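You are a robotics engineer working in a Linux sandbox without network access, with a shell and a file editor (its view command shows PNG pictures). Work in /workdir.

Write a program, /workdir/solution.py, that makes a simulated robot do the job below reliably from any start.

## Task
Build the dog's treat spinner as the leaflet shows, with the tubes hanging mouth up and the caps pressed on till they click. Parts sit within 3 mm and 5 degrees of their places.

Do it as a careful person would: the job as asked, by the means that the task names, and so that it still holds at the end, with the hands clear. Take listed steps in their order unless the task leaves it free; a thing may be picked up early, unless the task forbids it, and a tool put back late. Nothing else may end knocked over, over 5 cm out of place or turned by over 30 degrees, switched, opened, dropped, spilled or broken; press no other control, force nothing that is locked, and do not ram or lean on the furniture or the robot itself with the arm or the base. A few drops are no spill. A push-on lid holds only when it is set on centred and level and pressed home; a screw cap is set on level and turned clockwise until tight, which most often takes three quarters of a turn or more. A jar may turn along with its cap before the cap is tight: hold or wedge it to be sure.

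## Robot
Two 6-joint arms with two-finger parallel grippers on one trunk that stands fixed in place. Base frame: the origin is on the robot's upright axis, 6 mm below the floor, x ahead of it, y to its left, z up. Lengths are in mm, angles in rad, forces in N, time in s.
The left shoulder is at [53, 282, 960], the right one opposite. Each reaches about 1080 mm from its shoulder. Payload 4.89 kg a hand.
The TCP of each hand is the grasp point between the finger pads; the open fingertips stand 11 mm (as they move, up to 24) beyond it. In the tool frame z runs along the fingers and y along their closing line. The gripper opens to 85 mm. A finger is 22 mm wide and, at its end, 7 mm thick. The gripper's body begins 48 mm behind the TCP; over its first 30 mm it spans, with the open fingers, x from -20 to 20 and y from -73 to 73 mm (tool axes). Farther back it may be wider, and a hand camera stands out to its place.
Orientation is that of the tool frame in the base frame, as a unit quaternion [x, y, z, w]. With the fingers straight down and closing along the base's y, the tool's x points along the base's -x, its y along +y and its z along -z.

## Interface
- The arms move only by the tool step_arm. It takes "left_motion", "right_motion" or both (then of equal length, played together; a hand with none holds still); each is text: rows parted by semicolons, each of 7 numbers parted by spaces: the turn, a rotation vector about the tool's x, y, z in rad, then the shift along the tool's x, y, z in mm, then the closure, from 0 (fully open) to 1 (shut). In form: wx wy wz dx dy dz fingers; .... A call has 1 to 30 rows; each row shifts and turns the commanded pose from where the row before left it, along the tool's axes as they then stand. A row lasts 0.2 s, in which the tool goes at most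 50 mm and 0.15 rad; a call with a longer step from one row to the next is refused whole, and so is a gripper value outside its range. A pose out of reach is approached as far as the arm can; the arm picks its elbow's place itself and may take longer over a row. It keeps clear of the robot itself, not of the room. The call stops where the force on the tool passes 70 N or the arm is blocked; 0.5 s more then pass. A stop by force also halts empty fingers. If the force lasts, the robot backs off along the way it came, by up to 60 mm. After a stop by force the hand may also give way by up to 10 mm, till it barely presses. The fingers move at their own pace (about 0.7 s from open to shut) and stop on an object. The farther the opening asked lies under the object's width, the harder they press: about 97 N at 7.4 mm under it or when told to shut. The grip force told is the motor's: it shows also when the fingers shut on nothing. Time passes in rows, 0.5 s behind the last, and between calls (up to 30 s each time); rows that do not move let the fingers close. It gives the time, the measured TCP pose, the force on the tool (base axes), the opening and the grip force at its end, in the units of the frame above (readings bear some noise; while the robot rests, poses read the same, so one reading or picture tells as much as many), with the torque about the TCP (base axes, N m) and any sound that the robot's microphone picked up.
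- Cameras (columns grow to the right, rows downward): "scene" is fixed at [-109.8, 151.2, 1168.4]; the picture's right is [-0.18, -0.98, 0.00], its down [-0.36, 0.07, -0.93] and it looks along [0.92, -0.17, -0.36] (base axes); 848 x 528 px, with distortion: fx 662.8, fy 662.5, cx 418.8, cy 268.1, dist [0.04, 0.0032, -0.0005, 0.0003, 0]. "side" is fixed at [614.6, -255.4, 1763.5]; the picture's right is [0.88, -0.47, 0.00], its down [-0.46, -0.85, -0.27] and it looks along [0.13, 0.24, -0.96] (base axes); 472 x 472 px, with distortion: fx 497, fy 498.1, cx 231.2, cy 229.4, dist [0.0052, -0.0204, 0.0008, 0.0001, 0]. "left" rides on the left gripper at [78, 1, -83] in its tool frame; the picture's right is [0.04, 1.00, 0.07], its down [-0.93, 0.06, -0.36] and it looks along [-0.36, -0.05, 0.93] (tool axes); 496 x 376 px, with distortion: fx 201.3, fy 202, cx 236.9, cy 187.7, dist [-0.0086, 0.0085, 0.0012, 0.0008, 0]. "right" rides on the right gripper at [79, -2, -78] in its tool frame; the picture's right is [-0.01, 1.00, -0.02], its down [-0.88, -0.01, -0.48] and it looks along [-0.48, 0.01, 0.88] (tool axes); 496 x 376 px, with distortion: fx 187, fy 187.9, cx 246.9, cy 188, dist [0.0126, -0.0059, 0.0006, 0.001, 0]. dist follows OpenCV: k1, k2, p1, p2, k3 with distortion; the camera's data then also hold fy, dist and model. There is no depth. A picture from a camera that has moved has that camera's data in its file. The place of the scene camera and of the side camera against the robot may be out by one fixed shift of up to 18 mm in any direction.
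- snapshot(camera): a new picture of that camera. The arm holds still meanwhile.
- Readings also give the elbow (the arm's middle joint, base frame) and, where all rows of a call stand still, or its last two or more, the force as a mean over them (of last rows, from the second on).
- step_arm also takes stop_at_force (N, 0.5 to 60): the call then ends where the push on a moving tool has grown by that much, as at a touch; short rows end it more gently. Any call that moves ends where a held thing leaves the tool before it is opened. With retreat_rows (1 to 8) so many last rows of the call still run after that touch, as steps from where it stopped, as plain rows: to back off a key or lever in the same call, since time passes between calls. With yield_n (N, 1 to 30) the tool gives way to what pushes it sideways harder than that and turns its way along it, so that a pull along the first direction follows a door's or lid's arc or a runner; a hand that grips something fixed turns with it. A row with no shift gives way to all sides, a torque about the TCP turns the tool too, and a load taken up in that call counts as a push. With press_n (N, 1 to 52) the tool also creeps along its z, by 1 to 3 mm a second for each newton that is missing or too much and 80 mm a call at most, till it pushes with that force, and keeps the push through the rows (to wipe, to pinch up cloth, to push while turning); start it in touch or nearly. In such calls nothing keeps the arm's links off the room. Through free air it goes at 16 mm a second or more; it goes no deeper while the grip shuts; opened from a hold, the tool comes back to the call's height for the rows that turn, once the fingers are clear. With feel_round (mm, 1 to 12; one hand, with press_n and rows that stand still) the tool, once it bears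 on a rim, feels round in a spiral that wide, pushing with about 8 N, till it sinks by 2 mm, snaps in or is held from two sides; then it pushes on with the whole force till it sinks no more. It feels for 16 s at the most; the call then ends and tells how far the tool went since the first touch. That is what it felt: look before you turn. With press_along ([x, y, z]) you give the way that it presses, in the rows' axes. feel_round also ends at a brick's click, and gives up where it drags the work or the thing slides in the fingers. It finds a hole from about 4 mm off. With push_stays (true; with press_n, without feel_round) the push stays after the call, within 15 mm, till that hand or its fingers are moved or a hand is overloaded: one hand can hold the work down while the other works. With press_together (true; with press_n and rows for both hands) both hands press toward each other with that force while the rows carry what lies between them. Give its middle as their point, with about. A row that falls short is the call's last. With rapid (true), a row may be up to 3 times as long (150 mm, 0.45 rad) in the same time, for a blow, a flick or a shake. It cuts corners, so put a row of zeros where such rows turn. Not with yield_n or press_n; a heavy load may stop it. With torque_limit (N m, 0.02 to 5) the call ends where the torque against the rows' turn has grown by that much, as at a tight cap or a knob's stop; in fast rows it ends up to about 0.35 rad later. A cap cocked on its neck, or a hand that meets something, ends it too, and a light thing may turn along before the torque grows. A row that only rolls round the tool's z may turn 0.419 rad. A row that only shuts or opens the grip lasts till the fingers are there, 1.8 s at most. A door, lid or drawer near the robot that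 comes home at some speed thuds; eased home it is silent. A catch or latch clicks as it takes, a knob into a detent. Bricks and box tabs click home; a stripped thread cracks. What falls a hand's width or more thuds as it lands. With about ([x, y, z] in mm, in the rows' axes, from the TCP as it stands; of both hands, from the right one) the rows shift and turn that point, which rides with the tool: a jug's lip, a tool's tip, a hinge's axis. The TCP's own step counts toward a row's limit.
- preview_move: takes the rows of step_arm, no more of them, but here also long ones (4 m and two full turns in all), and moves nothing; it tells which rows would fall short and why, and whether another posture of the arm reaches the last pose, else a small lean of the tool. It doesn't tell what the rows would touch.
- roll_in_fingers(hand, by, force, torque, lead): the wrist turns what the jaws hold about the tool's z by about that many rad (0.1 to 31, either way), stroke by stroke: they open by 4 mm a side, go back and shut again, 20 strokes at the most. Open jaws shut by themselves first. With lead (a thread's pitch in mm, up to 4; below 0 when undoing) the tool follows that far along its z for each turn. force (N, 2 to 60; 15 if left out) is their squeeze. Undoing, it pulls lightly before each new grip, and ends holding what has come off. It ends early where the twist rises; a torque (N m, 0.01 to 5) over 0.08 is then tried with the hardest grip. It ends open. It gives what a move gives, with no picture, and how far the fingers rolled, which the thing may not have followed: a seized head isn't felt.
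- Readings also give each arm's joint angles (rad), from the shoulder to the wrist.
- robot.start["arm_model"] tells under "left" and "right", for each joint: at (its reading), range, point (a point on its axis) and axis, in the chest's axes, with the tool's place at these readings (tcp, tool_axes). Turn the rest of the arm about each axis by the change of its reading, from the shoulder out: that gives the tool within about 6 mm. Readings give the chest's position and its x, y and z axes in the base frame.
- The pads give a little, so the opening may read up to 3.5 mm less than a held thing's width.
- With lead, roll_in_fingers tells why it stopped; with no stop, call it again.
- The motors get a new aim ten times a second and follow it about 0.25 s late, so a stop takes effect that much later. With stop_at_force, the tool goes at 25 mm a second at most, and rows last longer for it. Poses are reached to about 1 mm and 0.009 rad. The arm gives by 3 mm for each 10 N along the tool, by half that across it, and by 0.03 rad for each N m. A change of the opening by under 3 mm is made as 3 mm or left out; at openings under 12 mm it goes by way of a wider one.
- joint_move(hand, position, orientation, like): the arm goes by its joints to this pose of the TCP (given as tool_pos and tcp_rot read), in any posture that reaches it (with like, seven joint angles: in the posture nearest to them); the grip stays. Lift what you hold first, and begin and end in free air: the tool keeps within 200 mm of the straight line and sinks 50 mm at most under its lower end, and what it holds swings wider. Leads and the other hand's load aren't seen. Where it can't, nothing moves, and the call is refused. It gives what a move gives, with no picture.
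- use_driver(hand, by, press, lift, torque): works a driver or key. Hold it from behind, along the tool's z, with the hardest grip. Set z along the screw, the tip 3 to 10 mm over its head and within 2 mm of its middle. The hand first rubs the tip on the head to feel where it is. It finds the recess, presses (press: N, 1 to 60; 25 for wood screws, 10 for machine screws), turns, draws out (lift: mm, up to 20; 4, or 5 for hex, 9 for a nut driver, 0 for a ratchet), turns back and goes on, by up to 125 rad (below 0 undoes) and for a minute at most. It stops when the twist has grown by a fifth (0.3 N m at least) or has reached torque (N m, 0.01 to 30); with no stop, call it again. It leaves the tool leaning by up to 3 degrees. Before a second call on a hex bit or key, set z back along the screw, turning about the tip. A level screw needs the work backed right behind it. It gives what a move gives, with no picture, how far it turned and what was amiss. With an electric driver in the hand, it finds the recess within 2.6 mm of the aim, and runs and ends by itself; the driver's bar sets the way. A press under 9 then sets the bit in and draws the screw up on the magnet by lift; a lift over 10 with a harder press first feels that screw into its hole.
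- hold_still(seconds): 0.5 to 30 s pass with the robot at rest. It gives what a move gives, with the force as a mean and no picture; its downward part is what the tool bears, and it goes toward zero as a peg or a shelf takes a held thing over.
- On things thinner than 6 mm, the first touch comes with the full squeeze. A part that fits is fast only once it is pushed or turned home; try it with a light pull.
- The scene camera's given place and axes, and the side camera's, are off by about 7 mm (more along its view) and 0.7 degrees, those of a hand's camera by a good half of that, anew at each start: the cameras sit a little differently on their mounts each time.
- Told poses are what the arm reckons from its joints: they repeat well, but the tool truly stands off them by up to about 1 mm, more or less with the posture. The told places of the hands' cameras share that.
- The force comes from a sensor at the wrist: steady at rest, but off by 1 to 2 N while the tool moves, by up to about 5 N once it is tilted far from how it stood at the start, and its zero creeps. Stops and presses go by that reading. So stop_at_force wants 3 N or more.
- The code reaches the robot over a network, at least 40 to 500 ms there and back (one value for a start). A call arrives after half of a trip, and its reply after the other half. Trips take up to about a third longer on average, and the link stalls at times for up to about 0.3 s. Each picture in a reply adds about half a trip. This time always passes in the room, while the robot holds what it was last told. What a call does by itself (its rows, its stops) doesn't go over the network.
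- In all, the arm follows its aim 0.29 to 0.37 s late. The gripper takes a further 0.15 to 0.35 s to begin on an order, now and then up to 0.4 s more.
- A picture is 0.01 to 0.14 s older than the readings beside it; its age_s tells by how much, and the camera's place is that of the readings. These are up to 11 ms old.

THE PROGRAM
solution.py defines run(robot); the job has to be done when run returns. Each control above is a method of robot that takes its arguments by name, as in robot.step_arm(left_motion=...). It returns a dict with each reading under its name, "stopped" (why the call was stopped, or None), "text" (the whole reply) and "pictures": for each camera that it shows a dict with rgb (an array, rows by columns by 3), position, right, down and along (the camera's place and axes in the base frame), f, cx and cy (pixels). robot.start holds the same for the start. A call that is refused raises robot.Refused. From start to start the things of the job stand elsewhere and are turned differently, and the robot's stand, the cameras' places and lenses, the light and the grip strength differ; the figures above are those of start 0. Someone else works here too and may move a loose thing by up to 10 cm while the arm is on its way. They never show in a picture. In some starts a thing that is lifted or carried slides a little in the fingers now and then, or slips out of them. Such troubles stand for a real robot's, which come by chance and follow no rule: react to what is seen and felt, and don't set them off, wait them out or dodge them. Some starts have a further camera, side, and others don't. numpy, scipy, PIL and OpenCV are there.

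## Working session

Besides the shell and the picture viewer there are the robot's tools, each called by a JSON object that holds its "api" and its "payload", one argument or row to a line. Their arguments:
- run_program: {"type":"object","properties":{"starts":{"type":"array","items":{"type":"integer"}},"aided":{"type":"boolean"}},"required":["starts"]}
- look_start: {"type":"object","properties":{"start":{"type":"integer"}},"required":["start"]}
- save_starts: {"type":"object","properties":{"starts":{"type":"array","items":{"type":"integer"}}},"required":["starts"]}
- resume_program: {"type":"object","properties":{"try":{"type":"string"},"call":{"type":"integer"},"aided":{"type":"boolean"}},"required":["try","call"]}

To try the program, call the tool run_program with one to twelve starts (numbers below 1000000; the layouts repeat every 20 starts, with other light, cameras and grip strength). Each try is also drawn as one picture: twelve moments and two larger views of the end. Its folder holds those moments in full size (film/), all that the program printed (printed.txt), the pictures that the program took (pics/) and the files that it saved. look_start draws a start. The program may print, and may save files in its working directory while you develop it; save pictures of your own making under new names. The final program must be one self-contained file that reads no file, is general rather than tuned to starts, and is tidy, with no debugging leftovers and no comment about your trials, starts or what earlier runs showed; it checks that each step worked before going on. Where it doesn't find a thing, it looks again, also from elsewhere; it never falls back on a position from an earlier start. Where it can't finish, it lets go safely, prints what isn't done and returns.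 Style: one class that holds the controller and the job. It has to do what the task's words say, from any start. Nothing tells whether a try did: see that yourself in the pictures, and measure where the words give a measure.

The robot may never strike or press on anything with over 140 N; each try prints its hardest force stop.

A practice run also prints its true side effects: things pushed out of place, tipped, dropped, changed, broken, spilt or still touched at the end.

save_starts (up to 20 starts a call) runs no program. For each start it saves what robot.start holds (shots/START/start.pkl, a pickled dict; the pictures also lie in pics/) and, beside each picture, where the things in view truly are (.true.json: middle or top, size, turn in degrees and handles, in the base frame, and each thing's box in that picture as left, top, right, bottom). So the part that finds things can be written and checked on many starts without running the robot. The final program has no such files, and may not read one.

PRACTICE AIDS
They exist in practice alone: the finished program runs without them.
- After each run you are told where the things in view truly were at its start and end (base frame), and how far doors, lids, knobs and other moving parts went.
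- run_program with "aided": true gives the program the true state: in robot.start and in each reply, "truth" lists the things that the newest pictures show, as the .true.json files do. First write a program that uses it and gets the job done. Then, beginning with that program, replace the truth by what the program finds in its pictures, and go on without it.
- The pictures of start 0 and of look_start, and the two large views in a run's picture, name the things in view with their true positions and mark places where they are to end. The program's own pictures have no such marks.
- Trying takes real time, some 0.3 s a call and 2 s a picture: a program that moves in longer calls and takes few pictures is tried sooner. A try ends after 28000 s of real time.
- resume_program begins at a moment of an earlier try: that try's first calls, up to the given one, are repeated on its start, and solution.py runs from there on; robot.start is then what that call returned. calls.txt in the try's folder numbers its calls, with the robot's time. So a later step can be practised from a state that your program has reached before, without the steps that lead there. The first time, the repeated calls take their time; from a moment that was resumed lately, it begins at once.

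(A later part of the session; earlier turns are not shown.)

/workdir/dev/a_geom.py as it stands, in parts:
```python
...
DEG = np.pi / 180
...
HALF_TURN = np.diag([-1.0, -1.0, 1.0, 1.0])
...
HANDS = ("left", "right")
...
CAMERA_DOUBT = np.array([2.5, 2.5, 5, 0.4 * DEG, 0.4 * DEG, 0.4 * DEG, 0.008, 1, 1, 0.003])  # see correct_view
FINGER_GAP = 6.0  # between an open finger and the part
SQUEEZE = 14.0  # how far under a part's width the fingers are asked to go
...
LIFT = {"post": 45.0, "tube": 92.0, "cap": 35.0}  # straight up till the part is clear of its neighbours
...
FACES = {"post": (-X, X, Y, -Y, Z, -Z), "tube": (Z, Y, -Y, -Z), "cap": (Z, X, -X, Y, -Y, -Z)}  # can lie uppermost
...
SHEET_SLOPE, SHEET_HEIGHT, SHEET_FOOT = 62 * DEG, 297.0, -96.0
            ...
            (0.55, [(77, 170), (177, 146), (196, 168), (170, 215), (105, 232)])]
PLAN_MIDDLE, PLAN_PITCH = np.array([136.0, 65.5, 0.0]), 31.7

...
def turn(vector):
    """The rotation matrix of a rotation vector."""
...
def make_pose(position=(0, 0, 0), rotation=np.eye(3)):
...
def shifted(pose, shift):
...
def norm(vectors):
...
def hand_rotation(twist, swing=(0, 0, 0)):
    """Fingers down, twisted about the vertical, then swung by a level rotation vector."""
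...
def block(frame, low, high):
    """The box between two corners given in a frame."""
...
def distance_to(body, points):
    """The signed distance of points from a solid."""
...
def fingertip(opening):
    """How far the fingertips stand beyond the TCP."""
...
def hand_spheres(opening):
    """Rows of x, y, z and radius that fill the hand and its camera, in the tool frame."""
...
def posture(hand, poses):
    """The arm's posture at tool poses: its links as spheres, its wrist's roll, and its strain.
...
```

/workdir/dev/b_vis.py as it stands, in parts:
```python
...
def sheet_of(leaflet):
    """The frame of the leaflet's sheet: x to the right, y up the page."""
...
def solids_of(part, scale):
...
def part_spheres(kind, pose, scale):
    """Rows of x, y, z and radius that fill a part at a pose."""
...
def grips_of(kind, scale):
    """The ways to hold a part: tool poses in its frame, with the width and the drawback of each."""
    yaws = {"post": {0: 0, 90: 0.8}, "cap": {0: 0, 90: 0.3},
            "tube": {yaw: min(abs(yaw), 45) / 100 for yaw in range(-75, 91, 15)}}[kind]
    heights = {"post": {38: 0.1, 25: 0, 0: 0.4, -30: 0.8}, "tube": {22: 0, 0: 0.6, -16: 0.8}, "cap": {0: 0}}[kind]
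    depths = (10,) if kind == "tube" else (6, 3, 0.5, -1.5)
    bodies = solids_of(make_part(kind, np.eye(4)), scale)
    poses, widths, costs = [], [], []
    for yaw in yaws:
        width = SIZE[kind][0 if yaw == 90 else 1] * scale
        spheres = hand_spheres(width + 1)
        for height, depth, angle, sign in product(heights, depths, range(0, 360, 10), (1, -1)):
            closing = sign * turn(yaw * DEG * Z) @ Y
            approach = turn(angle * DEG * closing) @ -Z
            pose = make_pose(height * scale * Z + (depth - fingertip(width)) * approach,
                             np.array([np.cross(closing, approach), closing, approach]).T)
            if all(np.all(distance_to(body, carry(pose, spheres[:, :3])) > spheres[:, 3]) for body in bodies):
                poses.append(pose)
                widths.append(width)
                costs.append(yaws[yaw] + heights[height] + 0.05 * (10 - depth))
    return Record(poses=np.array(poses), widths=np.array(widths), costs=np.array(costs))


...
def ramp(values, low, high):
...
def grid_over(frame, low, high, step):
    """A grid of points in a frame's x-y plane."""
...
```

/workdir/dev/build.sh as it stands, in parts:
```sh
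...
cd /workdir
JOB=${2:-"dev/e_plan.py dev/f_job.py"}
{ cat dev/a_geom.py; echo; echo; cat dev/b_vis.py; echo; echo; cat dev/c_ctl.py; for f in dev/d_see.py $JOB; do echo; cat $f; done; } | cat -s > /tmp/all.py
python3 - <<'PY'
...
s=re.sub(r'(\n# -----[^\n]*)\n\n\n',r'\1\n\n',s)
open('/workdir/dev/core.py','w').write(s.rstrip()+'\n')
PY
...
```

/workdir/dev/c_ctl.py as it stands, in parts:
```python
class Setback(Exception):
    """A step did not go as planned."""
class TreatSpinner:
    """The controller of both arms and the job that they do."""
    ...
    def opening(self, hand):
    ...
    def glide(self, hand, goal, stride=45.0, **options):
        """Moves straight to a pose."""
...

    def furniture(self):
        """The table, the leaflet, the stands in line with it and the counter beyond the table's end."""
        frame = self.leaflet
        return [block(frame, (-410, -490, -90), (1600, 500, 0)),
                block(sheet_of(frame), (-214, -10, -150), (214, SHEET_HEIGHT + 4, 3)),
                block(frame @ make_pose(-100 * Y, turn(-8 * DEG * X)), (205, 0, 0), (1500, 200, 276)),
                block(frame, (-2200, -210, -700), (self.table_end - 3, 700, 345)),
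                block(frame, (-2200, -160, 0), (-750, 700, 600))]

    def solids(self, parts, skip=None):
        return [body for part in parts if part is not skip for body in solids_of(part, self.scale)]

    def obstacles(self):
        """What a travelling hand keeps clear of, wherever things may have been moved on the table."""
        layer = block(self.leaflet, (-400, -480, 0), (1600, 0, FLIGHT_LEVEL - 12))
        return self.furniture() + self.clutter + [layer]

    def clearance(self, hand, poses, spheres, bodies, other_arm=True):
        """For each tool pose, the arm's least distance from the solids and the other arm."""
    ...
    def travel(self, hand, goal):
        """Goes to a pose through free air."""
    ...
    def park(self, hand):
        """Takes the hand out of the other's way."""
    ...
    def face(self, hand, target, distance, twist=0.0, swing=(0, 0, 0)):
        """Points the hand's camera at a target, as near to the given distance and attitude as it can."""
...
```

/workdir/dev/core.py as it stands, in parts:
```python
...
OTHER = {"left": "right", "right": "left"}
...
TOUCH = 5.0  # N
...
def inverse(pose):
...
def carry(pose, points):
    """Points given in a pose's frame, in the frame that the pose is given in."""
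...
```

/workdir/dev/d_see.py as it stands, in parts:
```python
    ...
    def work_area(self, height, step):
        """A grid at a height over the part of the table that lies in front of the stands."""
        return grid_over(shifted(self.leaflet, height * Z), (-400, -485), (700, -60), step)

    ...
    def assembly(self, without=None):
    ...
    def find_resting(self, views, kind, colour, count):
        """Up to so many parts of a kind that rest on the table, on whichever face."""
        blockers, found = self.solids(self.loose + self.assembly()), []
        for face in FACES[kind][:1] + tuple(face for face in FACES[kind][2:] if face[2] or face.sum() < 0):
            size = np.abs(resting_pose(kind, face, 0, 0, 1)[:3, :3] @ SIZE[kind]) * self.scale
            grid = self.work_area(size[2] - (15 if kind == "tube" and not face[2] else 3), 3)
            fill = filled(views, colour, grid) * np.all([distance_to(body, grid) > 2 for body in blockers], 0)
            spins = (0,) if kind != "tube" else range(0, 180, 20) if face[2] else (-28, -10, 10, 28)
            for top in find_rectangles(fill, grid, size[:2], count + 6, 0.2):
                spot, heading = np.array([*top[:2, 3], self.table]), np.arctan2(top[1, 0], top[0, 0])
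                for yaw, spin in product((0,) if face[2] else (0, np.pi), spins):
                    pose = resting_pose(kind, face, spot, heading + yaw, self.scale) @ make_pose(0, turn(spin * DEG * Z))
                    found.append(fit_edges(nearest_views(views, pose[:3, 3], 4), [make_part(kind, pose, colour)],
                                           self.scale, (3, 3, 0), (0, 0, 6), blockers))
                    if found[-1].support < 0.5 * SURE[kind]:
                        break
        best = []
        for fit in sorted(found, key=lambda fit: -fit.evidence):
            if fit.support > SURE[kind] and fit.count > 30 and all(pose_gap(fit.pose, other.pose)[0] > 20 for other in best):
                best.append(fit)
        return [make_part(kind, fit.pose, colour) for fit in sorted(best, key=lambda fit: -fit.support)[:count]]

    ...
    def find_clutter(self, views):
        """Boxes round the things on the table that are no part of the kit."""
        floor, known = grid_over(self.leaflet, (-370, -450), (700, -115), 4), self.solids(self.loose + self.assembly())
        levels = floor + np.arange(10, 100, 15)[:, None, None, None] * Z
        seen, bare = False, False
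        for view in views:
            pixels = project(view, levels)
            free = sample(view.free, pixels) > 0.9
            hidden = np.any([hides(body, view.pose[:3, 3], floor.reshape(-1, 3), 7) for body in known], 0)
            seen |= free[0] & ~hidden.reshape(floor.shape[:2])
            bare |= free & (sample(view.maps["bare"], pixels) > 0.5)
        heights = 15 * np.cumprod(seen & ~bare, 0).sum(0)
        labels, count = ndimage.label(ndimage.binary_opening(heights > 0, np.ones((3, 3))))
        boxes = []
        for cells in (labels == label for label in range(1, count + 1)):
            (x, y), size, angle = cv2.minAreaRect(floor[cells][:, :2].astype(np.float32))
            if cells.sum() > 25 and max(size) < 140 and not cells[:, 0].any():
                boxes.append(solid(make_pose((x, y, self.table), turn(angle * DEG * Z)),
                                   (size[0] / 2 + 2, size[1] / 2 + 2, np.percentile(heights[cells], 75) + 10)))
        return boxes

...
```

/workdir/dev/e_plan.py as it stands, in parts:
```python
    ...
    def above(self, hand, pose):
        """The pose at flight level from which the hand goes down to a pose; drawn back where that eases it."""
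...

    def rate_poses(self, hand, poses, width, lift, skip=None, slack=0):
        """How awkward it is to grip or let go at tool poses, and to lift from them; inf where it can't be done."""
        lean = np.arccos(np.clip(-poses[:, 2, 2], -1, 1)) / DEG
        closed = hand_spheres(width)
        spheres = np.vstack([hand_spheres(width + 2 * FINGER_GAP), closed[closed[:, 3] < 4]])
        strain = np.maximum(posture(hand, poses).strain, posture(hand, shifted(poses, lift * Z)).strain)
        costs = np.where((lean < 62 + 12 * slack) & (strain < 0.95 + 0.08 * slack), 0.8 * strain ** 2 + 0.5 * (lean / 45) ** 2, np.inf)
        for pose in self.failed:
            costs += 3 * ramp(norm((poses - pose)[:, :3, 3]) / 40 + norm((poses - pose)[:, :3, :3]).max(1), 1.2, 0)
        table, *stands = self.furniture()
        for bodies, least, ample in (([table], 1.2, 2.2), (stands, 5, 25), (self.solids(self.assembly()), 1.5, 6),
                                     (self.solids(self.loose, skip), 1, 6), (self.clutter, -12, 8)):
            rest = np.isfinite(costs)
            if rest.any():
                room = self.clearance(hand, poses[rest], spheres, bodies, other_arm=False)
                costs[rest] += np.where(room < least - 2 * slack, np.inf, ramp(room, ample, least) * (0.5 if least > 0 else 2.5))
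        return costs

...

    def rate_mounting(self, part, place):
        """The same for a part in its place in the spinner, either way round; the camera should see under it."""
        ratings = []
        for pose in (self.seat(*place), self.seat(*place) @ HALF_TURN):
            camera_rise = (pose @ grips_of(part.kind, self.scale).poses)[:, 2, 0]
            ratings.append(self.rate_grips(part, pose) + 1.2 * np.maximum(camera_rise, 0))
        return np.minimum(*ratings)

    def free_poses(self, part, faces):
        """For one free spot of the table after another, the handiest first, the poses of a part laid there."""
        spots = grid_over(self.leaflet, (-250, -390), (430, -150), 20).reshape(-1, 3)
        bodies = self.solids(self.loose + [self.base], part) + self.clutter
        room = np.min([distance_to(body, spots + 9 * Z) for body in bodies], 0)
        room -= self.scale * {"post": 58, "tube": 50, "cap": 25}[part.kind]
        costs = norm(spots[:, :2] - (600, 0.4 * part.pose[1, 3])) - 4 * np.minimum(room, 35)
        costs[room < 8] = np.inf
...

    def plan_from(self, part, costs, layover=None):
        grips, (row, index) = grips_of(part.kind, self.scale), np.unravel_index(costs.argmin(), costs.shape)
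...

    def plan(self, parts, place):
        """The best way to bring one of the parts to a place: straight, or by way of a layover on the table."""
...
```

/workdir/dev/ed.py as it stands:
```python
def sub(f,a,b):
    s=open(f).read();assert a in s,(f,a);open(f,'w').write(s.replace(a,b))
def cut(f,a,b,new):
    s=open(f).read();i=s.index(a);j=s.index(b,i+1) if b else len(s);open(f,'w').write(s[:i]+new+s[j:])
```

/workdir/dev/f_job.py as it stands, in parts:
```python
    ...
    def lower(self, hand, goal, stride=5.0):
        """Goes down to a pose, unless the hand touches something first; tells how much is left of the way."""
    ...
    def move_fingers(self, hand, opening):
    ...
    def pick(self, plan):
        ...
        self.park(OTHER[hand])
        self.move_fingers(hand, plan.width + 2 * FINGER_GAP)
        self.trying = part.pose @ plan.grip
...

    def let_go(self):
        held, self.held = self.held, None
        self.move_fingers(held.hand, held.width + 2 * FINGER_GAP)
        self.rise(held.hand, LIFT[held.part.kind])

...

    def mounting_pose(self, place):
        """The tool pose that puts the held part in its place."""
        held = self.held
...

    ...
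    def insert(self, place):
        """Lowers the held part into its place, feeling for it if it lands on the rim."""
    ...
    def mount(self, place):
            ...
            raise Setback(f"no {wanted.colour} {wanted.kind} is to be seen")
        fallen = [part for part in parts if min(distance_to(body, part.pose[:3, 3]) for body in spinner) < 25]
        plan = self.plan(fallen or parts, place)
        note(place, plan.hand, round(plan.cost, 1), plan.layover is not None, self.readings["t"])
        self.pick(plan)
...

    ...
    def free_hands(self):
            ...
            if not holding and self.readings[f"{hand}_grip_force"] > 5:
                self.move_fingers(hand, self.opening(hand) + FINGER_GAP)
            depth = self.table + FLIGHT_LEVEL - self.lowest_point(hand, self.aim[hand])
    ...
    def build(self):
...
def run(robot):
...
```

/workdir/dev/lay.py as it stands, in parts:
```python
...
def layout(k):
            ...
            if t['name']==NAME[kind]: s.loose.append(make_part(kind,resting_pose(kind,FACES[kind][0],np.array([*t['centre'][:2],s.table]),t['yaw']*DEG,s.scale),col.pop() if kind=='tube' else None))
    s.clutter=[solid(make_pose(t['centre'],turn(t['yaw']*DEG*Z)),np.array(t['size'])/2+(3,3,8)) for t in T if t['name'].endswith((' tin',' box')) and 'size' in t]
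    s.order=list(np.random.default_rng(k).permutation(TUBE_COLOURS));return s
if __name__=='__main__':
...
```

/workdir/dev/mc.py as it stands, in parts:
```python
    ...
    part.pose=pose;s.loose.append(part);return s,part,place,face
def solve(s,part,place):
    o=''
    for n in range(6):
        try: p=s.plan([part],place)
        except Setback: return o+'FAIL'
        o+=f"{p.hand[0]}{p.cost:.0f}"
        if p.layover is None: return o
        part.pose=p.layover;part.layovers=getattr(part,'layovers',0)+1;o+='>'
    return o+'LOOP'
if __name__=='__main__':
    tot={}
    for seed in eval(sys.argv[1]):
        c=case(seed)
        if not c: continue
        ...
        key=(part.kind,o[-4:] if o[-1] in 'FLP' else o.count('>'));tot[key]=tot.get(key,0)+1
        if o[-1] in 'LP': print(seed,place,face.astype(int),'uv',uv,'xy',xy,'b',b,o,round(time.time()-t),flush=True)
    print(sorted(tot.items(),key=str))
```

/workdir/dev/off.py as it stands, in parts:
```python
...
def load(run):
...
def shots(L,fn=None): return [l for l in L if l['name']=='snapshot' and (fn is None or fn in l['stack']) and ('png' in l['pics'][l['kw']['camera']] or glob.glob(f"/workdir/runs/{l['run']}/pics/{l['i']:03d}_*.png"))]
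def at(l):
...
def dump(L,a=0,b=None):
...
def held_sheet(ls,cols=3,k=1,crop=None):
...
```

```bash
cd /workdir/dev && cat > /tmp/e5.py <<'EOF'
import sys; sys.path.insert(0,'/workdir/dev')
from ed import *
cut('c_ctl.py','    def furniture(','    def solids(','''    def furniture(self, snug=False):
        """The table, the leaflet, the counter beyond the table's end and the stands in line with the leaflet.

        With snug, the nearest stand is its sheet and its two props and no longer one block.
        """
        frame = self.leaflet
        stands = frame @ make_pose(-100 * Y, turn(-8 * DEG * X))
        spans = ((290, 335), (545, 590), (660, 1500)) if snug else ((205, 1500),)
        return [block(frame, (-410, -490, -90), (1600, 500, 0)),
                block(sheet_of(frame), (-214, -10, -150), (214, SHEET_HEIGHT + 4, 3)),
                block(frame, (-2200, -210, -700), (self.table_end - 3, 700, 345)),
                block(frame, (-2200, -160, 0), (-750, 700, 600)),
                block(sheet_of(frame @ HALF_TURN), (-700, -10, -22), (-205, SHEET_HEIGHT + 14, 30)),
                *(block(stands, (left, 0, 0), (right, 200, 276)) for left, right in spans)]

''')
sub('c_ctl.py','return self.furniture() + self.clutter + [layer]','return self.furniture() + self.clutter + [layer]')
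cut('e_plan.py','    def rate_poses(','    def rate_mounting(','''    def rate_poses(self, hand, poses, width, lift, skip=None, snug=False):
        """How awkward it is to grip or let go at tool poses, and to lift from them; inf where it can't be done.

        With snug, the fingers open less and the margins are cut to the bone.
        """
        lean = np.arccos(np.clip(-poses[:, 2, 2], -1, 1)) / DEG
        closed = hand_spheres(width)
        spheres = np.vstack([hand_spheres(width and width + 2 * FINGER_GAP[snug]), closed[closed[:, 3] < 4]])
        strain = np.maximum(posture(hand, poses).strain, posture(hand, shifted(poses, lift * Z)).strain)
        costs = 0.8 * strain ** 2 + 0.5 * (lean / 45) ** 2
        costs[(lean > 62 + 12 * snug) | (strain > 0.95 + 0.08 * snug)] = np.inf
        for pose in self.failed:
            costs += 3 * ramp(norm((poses - pose)[:, :3, 3]) / 40 + norm((poses - pose)[:, :3, :3]).max(1), 1.2, 0)
        table, *stands = self.furniture(snug)
        for bodies, least, ample, weight in (([table], 1.2 - snug, 2.2, 0.5), (stands, 5 - 3 * snug, 25, 0.5),
                                             (self.solids(self.assembly()), 1.5 - 2 * snug, 6, 0.5),
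                                             (self.solids(self.loose, skip), 1 - 2 * snug, 6, 0.5),
                                             (self.clutter, -12, 8, 2.5)):
            rest = np.isfinite(costs)
            if rest.any():
                room = self.clearance(hand, poses[rest], spheres, bodies, other_arm=False)
                costs[rest] += np.where(room < least, np.inf, (weight + snug) * ramp(room, ample, least))
        return costs

    def rate_grips(self, part, pose, chosen=True, snug=False):
        """For both hands and all grips, or the chosen ones, how awkward it is to hold a part at a pose."""
        grips = grips_of(part.kind, self.scale)
        poses, costs = pose @ grips.poses, np.full((2, len(grips.poses)), np.inf)
        chosen = np.broadcast_to(chosen, costs.shape) & (poses[:, 2, 2] < -0.4)
        for (row, hand), width in product(enumerate(HANDS), set(grips.widths)):
            some = chosen[row] & (grips.widths == width)
            if some.any():
                costs[row, some] = self.rate_poses(hand, poses[some], width, LIFT[part.kind], part, snug)
        return costs + grips.costs / 2

''')
cut('e_plan.py','    def plan_from(',None,'''    def plan(self, parts, place, snug):
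        """The best way to bring one of the parts to a place: straight, or by way of a layover on the table."""
        def choose(costs, layover=None):
            grips, (row, index) = grips_of(part.kind, self.scale), np.unravel_index(costs.argmin(), costs.shape)
            return Record(part=part, hand=HANDS[row], grip=grips.poses[index], width=grips.widths[index], snug=snug,
                          cost=costs.min(), layover=layover) if costs.min() < best.cost else best

        best = Record(cost=np.inf)
        ratings = [(part, self.rate_grips(part, part.pose, snug=snug), self.rate_mounting(part, place))
                   for part in parts]
        for part, taking, mounting in ratings:
            best = choose(taking + mounting)
        for part, taking, mounting in sorted(ratings, key=lambda rating: rating[1].min()):
            up = part.pose[2, :3]
            faces = [face for face in FACES[part.kind]
                     if face @ up > -0.5 and (not face[2] if part.kind == "post" else face[2] > up[2] - 0.7)]
            for number, poses in enumerate(self.free_poses(part, faces)):
                if best.cost <= taking.min() + mounting.min() + 2 or (number > 1 and best.cost < 10 * number - 10):
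                    break
                for pose in poses:
                    there = self.rate_grips(part, pose, np.isfinite(taking))
                    if np.isfinite(there).any():
                        onward = (self.rate_grips(part, pose, np.isfinite(mounting)) + mounting).min()
                        best = choose(taking + there + min(onward, 12 - 5 * pose[2, 2] + pose[0, 2]) + 1, pose)
        return best if np.isfinite(best.cost) else None

    def plan_push(self, part):
        """A way to push a part that can't be gripped into the open: the hand, its first pose and its shift."""
        spheres = part_spheres(part.kind, part.pose, self.scale)
        bodies = self.solids(self.loose + self.assembly(), part) + self.clutter + self.furniture(True)[1:]
        lengths, pushes = np.arange(0, 201, 10), []
        for way in (turn(angle * DEG * Z) @ X for angle in range(0, 360, 6)):
            points = spheres[:, :3] + lengths[:, None, None] * way
            room = np.min([distance_to(body, points) - spheres[:, 3] for body in bodies], (0, 2))
            squeeze = np.maximum.accumulate(np.maximum(min(room[0], 0) - room, 0))
            astray = np.maximum(distance_to(block(self.leaflet, (*HANDY[0], 0), (*HANDY[1], 200)), points.mean(1)), 0)
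            costs = 4 * squeeze + astray / 2 + lengths / 8 - np.minimum(room, 25)
            pushes.append((costs[4:].min(), lengths[4:][costs[4:].argmin()], way))
        rotations = np.array([hand_rotation(twist * DEG, (x * DEG, y * DEG, 0)) for twist, x, y
                              in product(range(0, 360, 20), range(-40, 41, 20), range(-54, 37, 18))])
        drop = np.abs(rotations[:, 2, :2]) @ (11, 7)
        for _, length, way in sorted(pushes, key=lambda push: push[0])[:40]:
            line = part.pose[:3, 3] - np.arange(90)[:, None] * way
            behind = line[np.min([distance_to(body, line) for body in solids_of(part, self.scale)], 0) > 16][0]
            behind[2] = max(self.table + 4, part.pose[2, 3] - 12)
            poses = np.array([make_pose(behind + rise * Z - fingertip(0) * rotation[:, 2], rotation)
                              for rotation, rise in zip(rotations, drop)])
            costs = np.array([sum(self.rate_poses(hand, shifted(poses, t * length * way), 0, 45, part if t else None, True)
                                  for t in (0, 0.25, 0.5, 0.75, 1)) for hand in HANDS])
            costs -= 3 * np.abs(rotations[:, :, 1] @ way)
            if np.isfinite(costs.min()):
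                row, index = np.unravel_index(costs.argmin(), costs.shape)
                return HANDS[row], poses[index], (length + 8) * way
        raise Setback(f"a {part.kind} lies where no hand gets at it")
''')
sub('e_plan.py','grid_over(self.leaflet, (-250, -390), (430, -150), 20)','grid_over(self.leaflet, *HANDY, 20)')
sub('a_geom.py','FINGER_GAP = 6.0  # between an open finger and the part','FINGER_GAP = {False: 6.0, True: 3.0}  # between an open finger and the part, usually and where it is snug')
sub('a_geom.py',"PLAN_MIDDLE, PLAN_PITCH =","HANDY = (-250, -390), (430, -150)  # corners of the stretch of table that both arms reach, in the leaflet's frame\nPLAN_MIDDLE, PLAN_PITCH =")
sub('f_job.py','plan.width + 2 * FINGER_GAP)','plan.width + 2 * FINGER_GAP[plan.snug])')
sub('f_job.py','held.width + 2 * FINGER_GAP)','held.width + 2 * FINGER_GAP[False])')
sub('f_job.py','self.opening(hand) + FINGER_GAP)','self.opening(hand) + 6)')
sub('f_job.py','slack=1','snug=True')
sub('b_vis.py','''{"post": {38: 0.1, 25: 0, 0: 0.4, -30: 0.8}, "tube": {22: 0, 0: 0.6, -16: 0.8}, "cap": {0: 0}}[kind]''','''{"post": {47: 1.5, 38: 0.1, 25: 0, 0: 0.4, -30: 0.8, -47: 2}, "cap": {5: 1.5, 0: 0, -5: 1.5},
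               "tube": {22: 0, 0: 0.6, -16: 0.8, -32: 2}}[kind]''')
cut('mc.py','def solve(','if __name__','''def solve(s,part,place):
    o=''
    for n in range(7):
        p=s.plan([part],place,False) or s.plan([part],place,True)
        if not p:
            try: h,a,d=s.plan_push(part)
            except Setback: return o+'FAIL'
            part.pose=shifted(part.pose,d);o+=f'push{(d@s.leaflet[:3,:2]).round()}>';continue
        o+=f"{p.hand[0]}{p.cost:.0f}"+'s'*p.snug
        if p.layover is None: return o
        part.pose=p.layover;o+='>'
    return o+'LOOP'
''')
sub('mc.py',"if o[-1] in 'LP':","if o[-1] in 'LP' or len(sys.argv)>2:")
EOF
python3 /tmp/e5.py; ./build.sh none
export OMP_NUM_THREADS=1; (timeout 560 python3 mc.py "[0,15,19,26,27,37,40,42,50,76,78,87,125]" v > /tmp/a.txt 2>&1 & timeout 560 python3 mc.py "[144,145,153,157,158,162,164,165,170,171,174,186]" v > /tmp/b.txt 2>&1; wait); cat /tmp/a.txt /tmp/b.txt
```

```text
1618 dev/core.py
0 ('cap', 2) [-1  0  0] uv [ 243. -277.] xy [843. -89.] b [161. -56.] push[36. 32.]>r3>r2 2
15 ('cap', 3) [1 0 0] uv [ 154. -175.] xy [781. -63.] b [-3. 77.] r6>r2 1
19 ('tube', 2) [ 0 -1  0] uv [ 381. -266.] xy [ 768. -227.] b [187. -91.] push[ 19. -44.]>r3>r0 2
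26 ('cap', 2) [-1  0  0] uv [ 299. -370.] xy [ 593. -189.] b [ 182. -165.] r7s>r2 1
27 ('post', 3) [1 0 0] uv [ -53. -191.] xy [898.  64.] b [-184.   -8.] l6>r2 1
37 ('post', 2) [ 0 -1  0] uv [-264. -314.] xy [623. 375.] b [-342.  -84.] l5>l2 1
40 ('tube', 2) [0 1 0] uv [ 451. -265.] xy [1005. -219.] b [368. -36.] push[-39.  28.]>push[ 5. 48.]>push[-0. 48.]>push[ 32. -36.]>push[-36.  32.]>push[ 32. -36.]>push[-32.  36.]>LOOP 5
42 ('post', 3) [ 0 -1  0] uv [-241. -111.] xy [875. 246.] b [-368.   14.] push[ 20. -44.]>r3 2
50 ('cap', 1) [-1  0  0] uv [  56. -278.] xy [726.  92.] b [-55. -80.] r3 0
76 ('tube', 2) [ 0 -1  0] uv [ 359. -196.] xy [ 845. -222.] b [253.  15.] r15s>r3>r0 2
78 ('cap', 1) [1 0 0] uv [ 178. -296.] xy [727. -51.] b [ 44. -85.] l4 0
87 ('tube', 2) [ 0 -1  0] uv [477. -98.] xy [ 991. -466.] b [328. 158.] r3s>r0 1
125 ('tube', 0) [ 0 -1  0] uv [ 474. -223.] xy [ 859. -270.] b [355. -53.] push[-47.  10.]>r14>l3>l0 3
[(('cap', 0), 2), (('cap', 1), 2), (('cap', 2), 1), (('post', 1), 3), (('tube', 'LOOP'), 1), (('tube', 1), 1), (('tube', 2), 2), (('tube', 3), 1)]
144 ('post', 0) [ 0 -1  0] uv [-112. -177.] xy [864. 235.] b [-215.   81.] l5>l2 1
145 ('tube', 1) [0 1 0] uv [ 348. -319.] xy [ 763. -144.] b [ 220. -134.] r15>l3>l0 2
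153 ('cap', 0) [-1  0  0] uv [ 270. -353.] xy [609. -89.] b [ 145. -178.] push[ 6. 48.]>l3>l2 4
157 ('post', 3) [0 1 0] uv [-169. -307.] xy [637. 280.] b [-247.  -82.] l5>l2 1
158 ('tube', 0) [0 1 0] uv [ 331. -178.] xy [ 861. -191.] b [199.  31.] r15s>l3>l0 2
162 ('tube', 1) [0 1 0] uv [ 360. -243.] xy [ 743. -355.] b [247.  21.] push[42. 24.]>r4>r0 5
164 ('tube', 2) [ 0 -1  0] uv [365. -80.] xy [ 961. -242.] b [272.  69.] r16s>l4>r0 2
165 ('tube', 2) [0 1 0] uv [ 393. -343.] xy [ 739. -189.] b [ 263. -163.] l16>l4>l0 1
170 ('cap', 1) [0 1 0] uv [ 278. -214.] xy [ 786. -131.] b [161.   3.] r5>l1 2
171 ('cap', 1) [1 0 0] uv [ 243. -301.] xy [ 728. -125.] b [130. -90.] r6>l2 1
174 ('post', 0) [ 0 -1  0] uv [ -71. -322.] xy [816. 233.] b [-207.  -83.] l5>l2 1
186 ('post', 3) [ 0 -1  0] uv [-105. -110.] xy [853. 215.] b [-218.  102.] l6s>l2 1
[(('cap', 1), 2), (('cap', 2), 1), (('post', 1), 4), (('tube', 2), 5)]
```

```bash
cd /workdir/dev && cat > /tmp/e6.py <<'EOF'
import sys; sys.path.insert(0,'/workdir/dev')
from ed import *
sub('e_plan.py','''            astray = np.maximum(distance_to(block(self.leaflet, (*HANDY[0], 0), (*HANDY[1], 200)), points.mean(1)), 0)
''','''            middles = points.mean(1)
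            astray = np.maximum(distance_to(handy, middles), 0) + np.maximum(middles[:, 0] - 820, 0)
''')
sub('e_plan.py','''        lengths, pushes = np.arange(0, 201, 10), []
''','''        handy, lengths, pushes = block(self.leaflet, (*HANDY[0], 0), (*HANDY[1], 200)), np.arange(0, 201, 10), []
''')
sub('f_job.py','''    def mounting_pose(''','''    def push(self, part):
        """Pushes a part into the open with the shut fingers."""
        hand, self.trying, shift = self.plan_push(part)
        self.park(OTHER[hand])
        self.move_fingers(hand, 0)
        self.travel(hand, self.above(hand, self.trying))
        if all(self.lower(hand, shifted(self.trying, height * Z)) < 4 for height in (50, 0)):
            self.glide(hand, shifted(self.aim[hand], shift), 5, stop_at_force=TOUCH)

    def mounting_pose(''')
sub('f_job.py','''        fallen = [part for part in parts if min(distance_to(body, part.pose[:3, 3]) for body in spinner) < 25]
        plan = self.plan(fallen or parts, place)
''','''        parts = [part for part in parts if part.pose[2, 3] > self.table + 22
                 and min(distance_to(body, part.pose[:3, 3]) for body in spinner) < 25] or parts
        plan = self.plan(parts, place, snug=False) or self.plan(parts, place, snug=True)
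        if not plan:
            self.push(parts[0])
            raise Setback(f"a {wanted.kind} had to be pushed into the open")
''')
sub('f_job.py','plan.layover is not None, self.readings["t"])','plan.layover is not None, plan.snug, self.readings["t"])')
sub('d_see.py','(-400, -485), (700, -60), step)','(-400, -485), (760, 30), step)')
sub('d_see.py','"""A grid at a height over the part of the table that lies in front of the stands."""','"""A grid at a height over the part of the table that the arms reach."""')
sub('d_see.py','blockers, found = self.solids(self.loose + self.assembly()), []','blockers, found = self.solids(self.loose + self.assembly()) + self.furniture()[1:2], []')
EOF
python3 /tmp/e6.py; cat > resume.py <<'EOF'
# resume.py RUN CALL : builds a solution.py that goes on from that call with the logged state
import subprocess,base64,sys
subprocess.run(['/workdir/dev/build.sh','dev'])
from off import *
L=load(sys.argv[1]);c=int(sys.argv[2]);st=pickle.loads(L[c+1]['state'])
for k in ('readings','aim','aim_known'): st.pop(k)
st['closure']=pickle.loads(L[c]['state'])['closure']
if 'clicked_home' in st: st['clicked']=st.pop('clicked_home')
open('/workdir/solution.py','a').write(f'''
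def _run(robot):
    import base64
    s = TreatSpinner(robot); vars(s).update(_pickle.loads(base64.b64decode({base64.b64encode(pickle.dumps(st))!r}))); s.build()
''')
EOF
python3 resume.py 012_start3 255
```

```text
1632 dev/core.py
```

{"api": "resume_program", "payload": {
  "try": "012_start3",
  "call": 255,
  "aided": true
}}

```text
start 3: the program ran to its end; ended at 1647 s after 419 calls; force stops 0; side effects: none; picture: runs/014_start3/film.png
truly, at the start (base frame, mm): spinner base middle [921.0, 80.0, 752.0], turned -97.0 degrees; forked post middle [781.0, 268.0, 745.0], turned -7.0 degrees; forked post middle [791.0, 362.0, 745.0], turned -29.0 degrees; forked post middle [922.0, 290.0, 745.0], turned -19.0 degrees; forked post middle [960.0, 374.0, 745.0], turned -15.0 degrees; treat tube middle [960.0, -187.0, 776.0], turned 53.0 degrees; treat tube middle [709.0, -274.0, 776.0], turned 80.0 degrees; treat tube middle [846.0, -211.0, 776.0], turned 151.0 degrees; keeper cap middle [780.0, 129.0, 745.0], turned -100.0 degrees; keeper cap middle [805.0, 201.0, 745.0], turned 117.0 degrees; keeper cap middle [789.0, -28.0, 745.0], turned -34.0 degrees; keeper cap middle [681.0, 123.0, 745.0], turned 21.0 degrees; paw balm tin middle [786.0, -306.0, 751.0], turned -126.0 degrees; puppy chews box middle [714.0, -468.0, 753.0], turned -134.0 degrees; ear wipes box middle [872.0, -354.0, 749.0], turned -103.0 degrees
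truly, at the end (base frame, mm): spinner base middle [921.0, 80.0, 752.0], turned -97.0 degrees; forked post middle [917.0, 41.0, 803.0], turned -97.0 degrees; forked post middle [908.0, -37.0, 803.0], turned -97.0 degrees; forked post middle [926.0, 119.0, 803.0], turned -97.0 degrees; forked post middle [935.0, 197.0, 803.0], turned -97.0 degrees; treat tube middle [930.0, 159.0, 822.0], turned -97.0 degrees; treat tube middle [921.0, 81.0, 822.0], turned 83.0 degrees; treat tube middle [1116.0, -270.0, 761.0], turned 67.0 degrees; keeper cap middle [780.0, 129.0, 745.0], turned -100.0 degrees; keeper cap middle [805.0, 201.0, 745.0], turned 117.0 degrees; keeper cap middle [789.0, -28.0, 745.0], turned -34.0 degrees; keeper cap middle [681.0, 123.0, 745.0], turned 21.0 degrees; puppy chews box middle [714.0, -468.0, 753.0], turned -134.0 degrees
Setback: a tube had to be pushed into the open.
Setback: a tube had to be pushed into the open.
Setback: a tube lies where no hand gets at it.
Setback: a tube lies where no hand gets at it.
Setback: a tube lies where no hand gets at it.
Setback: a tube lies where no hand gets at it.
Setback: a tube lies where no hand gets at it.
Setback: a tube lies where no hand gets at it.
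Setback: a tube lies where no hand gets at it.
Setback: a tube lies where no hand gets at it.
Setback: a tube lies where no hand gets at it.
Setback: a tube lies where no hand gets at it.
Setback: a tube lies where no hand gets at it.
Setback: a tube lies where no hand gets at it.
Not done: tube 3, cap 1, cap 2, cap 3, cap 4
cpu 149 calls 420
```

```bash
cd /workdir/dev && python3 -c "
from off import *
L=load('014_start3');P=[l for l in L if 'push' in l['stack'] and 'park' not in l['stack']]
for l in P: dump(L,l['i'],l['i']+1)
for l in (P[0],P[-1]):
  s=at(l);p=[p for p in s.loose if p.kind=='tube'][0]
  print(p.pose[:3,3],carry(inverse(s.leaflet),p.pose[:3,3]),(inverse(s.leaflet)@p.pose)[:3,:3].T.round(2).tolist())
s=at(P[0]);p=[p for p in s.loose if p.kind=='tube'][0]
g=grips_of('tube',s.scale);T=p.pose@g.poses;T=T[T[:,2,2]<-.1];st=np.maximum(posture('right',T).strain,posture('right',shifted(T,92*Z)).strain)
F=s.furniture(True);sp=hand_spheres(g.widths[0]+6)
C=np.array([s.clearance('right',T,sp,[b],False) for b in F]).T
o=np.argsort(np.maximum(st-1.03,0)*50+np.maximum(-C,0).sum(1))[:8]
for i in o: print(round(np.degrees(np.arccos(-T[i,2,2]))),st[i].round(2),C[i].round(),carry(inverse(p.pose),T[i,:3,3]).round())
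"
```

```text
31 693 move_fingers<push<work<_run r [ 989.3 -313.5  925.2] F [ 0.1 -0.5 -0.1] w 0.0 26  
32 695 travel<push<work<_run r [ 984.7 -336.4  912.7] F [ 1.1 -0.8  0.4] w 0.0 26  
33 700 lower<push<work<_run r [ 985.5 -336.2  823.9] F [ 0.6 -0.5 -0.2] w 0.0 26 5.0  
34 703 lower<push<work<_run r [ 985.6 -336.   773.9] F [ 1.3 -0.3 -0.1] w 0.0 26 5.0  
35 706 push<work<_run r [1026.8 -311.5  774. ] F [ 0.7 -0.9 -0.8] w 0.0 26 5.0  
68 787 move_fingers<push<work<_run r [ 996.9 -293.6  945.3] F [ 0.6 -0.3 -0.7] w 0.0 28  
69 789 travel<push<work<_run r [ 994.  -324.4  906. ] F [ 0.8  0.7 -0.2] w 0.0 28  
70 794 lower<push<work<_run r [1033.9 -324.8  826. ] F [ 1.7 -0.1 -0.5] w 0.0 28 5.0  
71 797 lower<push<work<_run r [1033.9 -325.4  775.6] F [ 0.8  0.1 -0.1] w 0.0 29 5.0  
72 800 push<work<_run r [1069.4 -293.8  775.4] F [ 0.2 -1.6  0.4] w 0.0 28 5.0  
[1050.66 -320.    762.03] [521.94 -70.84  25.9 ] [[-0.85, 0.07, 0.52], [-0.52, 0.05, -0.86], [-0.09, -1.0, -0.0]]
[1089.61 -294.7   761.28] [495.74 -32.5   25.15] [[-0.97, -0.01, 0.26], [-0.26, 0.01, -0.97], [0.01, -1.0, -0.01]]
48 0.2 [-0. 60. 60. 60. 60. 60. -6. 60.] [ 8. -4. 29.]
41 0.58 [ 0. 60. 60. 60. 60. 60. -6. 60.] [ 9. -5. 27.]
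56 0.98 [-0. 60. 60. 60. 60. 60. -6. 60.] [ 6. -4. 30.]
56 -0.0 [-0. 60. 60. 60. 60. 60. -6. 60.] [ 6. -4. 30.]
51 0.92 [-4. 60. 60. 60. 60. 60. -4. 60.] [10. -3. 27.]
52 -0.0 [ 1. 60. 60. 60. 60. 60. -8. 60.] [ 5. -5. 30.]
67 1.04 [-7. 60. 60. 60. 60. 60.  0. 60.] [ 9.  0. 29.]
67 1.04 [-7. 60. 60. 60. 60. 38.  0. 60.] [ 9.  0. 29.]
```

```bash
cd /workdir/dev && cat > /tmp/e7.py <<'EOF'
import sys; sys.path.insert(0,'/workdir/dev')
from ed import *
cut('c_ctl.py','    def furniture(','    def solids(','''    def furniture(self, snug=False):
        """The table, the leaflet, the counter beyond the table's end and the stands in line with the leaflet.

        These stands show their open backs; with snug, the room under their sheets counts as free.
        """
        frame = self.leaflet
        return [block(frame, (-410, -490, -90), (1600, 500, 0)),
                block(sheet_of(frame), (-214, -10, -150), (214, SHEET_HEIGHT + 4, 3)),
                block(frame, (-2200, -210, -700), (self.table_end - 3, 700, 345)),
                block(frame, (-2200, -160, 0), (-750, 700, 600)),
                block(sheet_of(frame @ HALF_TURN), (-1500, -10, -22), (-205, SHEET_HEIGHT + 14, 30)) if snug else
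                block(frame @ make_pose(-100 * Y, turn(-8 * DEG * X)), (205, 0, 0), (1500, 200, 276))]

''')
sub('d_see.py','''        """Boxes round the things on the table that are no part of the kit."""''','''        """Boxes round the stands' props and the things on the table that are no part of the kit."""''')
sub('d_see.py','''        boxes = []
        for cells''','''        boxes = [block(self.leaflet @ make_pose((u, -95, 0), turn(-14 * DEG * X)), (-2, 0, 0), (2, 170, 220))
                 for u in PROPS]
        for cells''')
sub('a_geom.py','PLAN_MIDDLE, PLAN_PITCH =','PROPS = (312, 568, 730)  # where along the leaflet the props of the next stands are, roughly\nPLAN_MIDDLE, PLAN_PITCH =')
sub('e_plan.py','''            pushes.append((costs[4:].min(), lengths[4:][costs[4:].argmin()], way))
''','''            costs[(lengths < 40) | (astray > astray[0] + 3) | (squeeze > 25)] = np.inf
            if np.isfinite(costs.min()):
                pushes.append((costs.min(), lengths[costs.argmin()], way))
''')
sub('e_plan.py','key=lambda push: push[0])[:40]:','key=lambda push: push[0]):')
sub('lay.py',"and 'size' in t]\n","and 'size' in t]+[block(s.leaflet@make_pose((u,-95,0),turn(-14*DEG*X)),(-2,0,0),(2,170,220)) for u in PROPS]\n")
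EOF
python3 /tmp/e7.py; python3 resume.py 012_start3 255
```

```text
1634 dev/core.py
```

{"api": "resume_program", "payload": {
  "try": "012_start3",
  "call": 255,
  "aided": true
}}

```text
start 3: the program ran to its end; ended at 1899 s after 551 calls; force stops 0; side effects: ts blue on the floor; picture: runs/015_start3/film.png
truly, at the start (base frame, mm): spinner base middle [921.0, 80.0, 752.0], turned -97.0 degrees; forked post middle [781.0, 268.0, 745.0], turned -7.0 degrees; forked post middle [791.0, 362.0, 745.0], turned -29.0 degrees; forked post middle [922.0, 290.0, 745.0], turned -19.0 degrees; forked post middle [960.0, 374.0, 745.0], turned -15.0 degrees; treat tube middle [960.0, -187.0, 776.0], turned 53.0 degrees; treat tube middle [709.0, -274.0, 776.0], turned 80.0 degrees; treat tube middle [846.0, -211.0, 776.0], turned 151.0 degrees; keeper cap middle [780.0, 129.0, 745.0], turned -100.0 degrees; keeper cap middle [805.0, 201.0, 745.0], turned 117.0 degrees; keeper cap middle [789.0, -28.0, 745.0], turned -34.0 degrees; keeper cap middle [681.0, 123.0, 745.0], turned 21.0 degrees; paw balm tin middle [786.0, -306.0, 751.0], turned -126.0 degrees; puppy chews box middle [714.0, -468.0, 753.0], turned -134.0 degrees; ear wipes box middle [872.0, -354.0, 749.0], turned -103.0 degrees
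truly, at the end (base frame, mm): spinner base middle [921.0, 80.0, 752.0], turned -97.0 degrees; forked post middle [917.0, 41.0, 803.0], turned -97.0 degrees; forked post middle [908.0, -37.0, 803.0], turned -97.0 degrees; forked post middle [926.0, 119.0, 803.0], turned -97.0 degrees; forked post middle [935.0, 197.0, 803.0], turned -97.0 degrees; treat tube middle [930.0, 159.0, 822.0], turned -97.0 degrees; treat tube middle [921.0, 81.0, 822.0], turned 83.0 degrees; treat tube middle [340.0, -447.0, 19.0], turned 143.0 degrees; keeper cap middle [780.0, 129.0, 745.0], turned -100.0 degrees; keeper cap middle [805.0, 201.0, 745.0], turned 117.0 degrees; keeper cap middle [789.0, -28.0, 745.0], turned -34.0 degrees; keeper cap middle [681.0, 123.0, 745.0], turned 21.0 degrees; puppy chews box middle [714.0, -468.0, 753.0], turned -134.0 degrees
truly, parts that move: shelter carton left top flap turns from 90 (shut) to 0 (open) degrees: 0 at the start, 0 to 0 on the way, 0 at the end; shelter carton left wall turns from 90 (shut) to 0 (open) degrees: 2 at the start, 2 to 2 on the way, 2 at the end; shelter carton front top flap turns from 90 (shut) to 0 (open) degrees: 0 at the start, 0 to 0 on the way, 0 at the end; shelter carton left bottom flap turns from 90 (shut) to 0 (open) degrees: 0 at the start, 0 to 0 on the way, 0 at the end
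Setback: something is in the way over a tube.
Setback: something is in the way over a tube.
Setback: a tube is no longer where it was.
Setback: a tube is no longer where it was.
Setback: a tube is no longer where it was.
Setback: no blue tube is to be seen.
Setback: no blue tube is to be seen.
Setback: no blue tube is to be seen.
Setback: no blue tube is to be seen.
Setback: no blue tube is to be seen.
Setback: no blue tube is to be seen.
Setback: no blue tube is to be seen.
Setback: no blue tube is to be seen.
Setback: no blue tube is to be seen.
Not done: tube 3, cap 1, cap 2, cap 3, cap 4
cpu 187 calls 552
```

```bash
cd /workdir/dev && grep -v -E "seated|BASE" ../runs/015_start3/notes.txt | head -52 | cut -c1-110 | sed 's/   */ /g'; python3 -c "
from off import *
L=load('015_start3');P=[l for l in L if ('pick' in l['stack'] or 'lay_down' in l['stack']) and 'park' not in l['stack']]
for l in P:
  if l['name']=='step_arm' and (l['reply']['stopped'] or l['reply'].get('heard')): dump(L,l['i'],l['i']+1)
print([(l['i'],l['reply']['heard']) for l in L if l['reply'].get('heard')])
last=None
for l in shots(L):
  t=[(t['centre'],t['yaw'],t['tilt']) for t in l['truth'] or [] if t['name']=='treat tube' and t['centre'][1]<30]
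  if t and t!=last: print(l['i'],t,end='; ');last=t
held_sheet([l for l in P if l['name']=='snapshot'][:12],4)
"
```

```text
23 spot [1037. -313. 759.] 0.47
23 spot [1086. -339. 752.] 0.36
23 spot [ 883. -454. 766.] 0.14
23 spot [1082. -284. 773.] 0.1
30 fallen [1051. -320. 762.] [-0.52 0.86 -0. ] 0.7 532
30 ('tube', 2) right 5.3 True True 678.0
33 locate [0.3 0. ] 0.1 0.68 151 flip -53.2
35 locate [-0.4 0.3] 0.0 0.62 135 flip -37.4
36 SETBACK something is in the way over a tube 696.6
60 spot [1047. -318. 766.] 0.55
60 spot [1096. -329. 745.] 0.36
60 spot [ 997. -292. 766.] 0.14
60 spot [ 868. -464. 766.] 0.12
67 fallen [1052. -320. 761.] [-0.26 0.96 -0. ] 0.66 552
67 ('tube', 2) right 7.8 True True 763.7
70 locate [ 0.1 -0.2] 0.0 0.7 154 flip -62.9
72 locate [0.4 0.1] 0.1 0.5 148 flip -32.8
73 SETBACK something is in the way over a tube 784.4
97 ('tube', 2) right 8.9 True True 832.6
101 locate [-1.5 0.2] 0.2 0.55 151 flip -35.3
103 locate [-0.6 -0.5] 1.1 0.4 153 flip -22.5
106 locate [ 1.2 -3.1] 5.0 0.28 140 flip 1.4
106 SETBACK a tube is no longer where it was 861.2
131 ('tube', 2) right 9.7 True True 916.6
135 locate [-0. 0.6] 0.0 0.5 151 flip -31.4
137 locate [-0.8 -0.7] 2.3 0.29 149 flip -7.7
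140 locate [ 1.4 -2.9] 3.6 0.26 106 flip 1.5
140 SETBACK a tube is no longer where it was 945.6
165 spot [1047. -313. 766.] 0.56
165 spot [1096. -324. 745.] 0.41
165 spot [1055. -363. 745.] 0.15
165 spot [ 868. -464. 766.] 0.12
172 fallen [1057. -316. 761.] [ 0.27 -0.96 -0. ] 0.68 554
172 ('tube', 2) right 12.9 True True 1017.7
175 locate [0.1 0. ] 0.0 0.71 154 flip -64.8
177 locate [-0.4 -0.3] 0.1 0.56 151 flip -41.2
180 locate [0. 0.1] 1.9 0.38 100 flip -9.3
183 held [[-0.7, -0.6, -1.5], [0.3, 0.2, -0.3]] [ 1. -1.2 -0.1] 0.51 0.42
187 ('tube', 2) left 1.0 False False 1064.2
191 locate [0. 0.] 0.0 0.0 143 flip 19.9
191 SETBACK a tube is no longer where it was 1075.6
213 spot [ 883. -454. 766.] 0.12
213 spot [ 922. -490. 745.] 0.11
213 spot [ 867. -509. 745.] 0.06
220 fallen [ 884. -446. 779.] [-0.14 0.22 -0.97] 0.08 283
226 fallen [ 896. -498. 747.] [-0.38 -0.84 -0.39] 0.11 296
232 fallen [ 899. -503. 747.] [-0.85 0.46 -0.25] 0.08 220
232 SETBACK no blue tube is to be seen 1165.3
255 spot [ 883. -454. 766.] 0.12
255 spot [ 907. -500. 745.] 0.08
262 fallen [ 889. -447. 778.] [-0.04 0.14 -0.99] 0.11 289
268 fallen [ 901. -493. 748.] [ 0.67 0.15 -0.73] 0.14 293
36 697 lower<pick<work<_run r [1024.  -311.5  806. ] F [0.4 0.4 1.1] w 50.4 1 5.0 stopped in row 11 (right hand): the force on  
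73 784 lower<pick<work<_run r [1060.1 -322.3  785.6] F [ 1.3 -0.3  0.1] w 50.4 0 5.0 stopped in row 18 (right hand): the force on  
185 1059 lower<lay_down<work<_run r [ 736.8 -128.7  767.7] F [ 0.9 -0.2  2.6] w 45.1 35 5.0 stopped in row 6 (right hand): the force on t 
[(188, 'thud')]
3 [([1050.0, -320.0, 762.0], 84.0, 90)]; 40 [([1052.0, -321.0, 761.0], 88.0, 90)]; 72 [([1052.0, -321.0, 761.0], 88.0, 91)]; 77 [([1058.0, -317.0, 761.0], 89.0, 91)]; 106 [([1058.0, -316.0, 761.0], 88.0, 90)]; 140 [([1057.0, -316.0, 761.0], 87.0, 90)]; 145 [([1056.0, -317.0, 761.0], 88.0, 90)]; 180 [([1057.0, -317.0, 761.0], 89.0, 90)]; 183 [([735.0, -121.0, 920.0], 1.0, 1)]; 191 [([340.0, -447.0, 19.0], 143.0, 90)]; 
```

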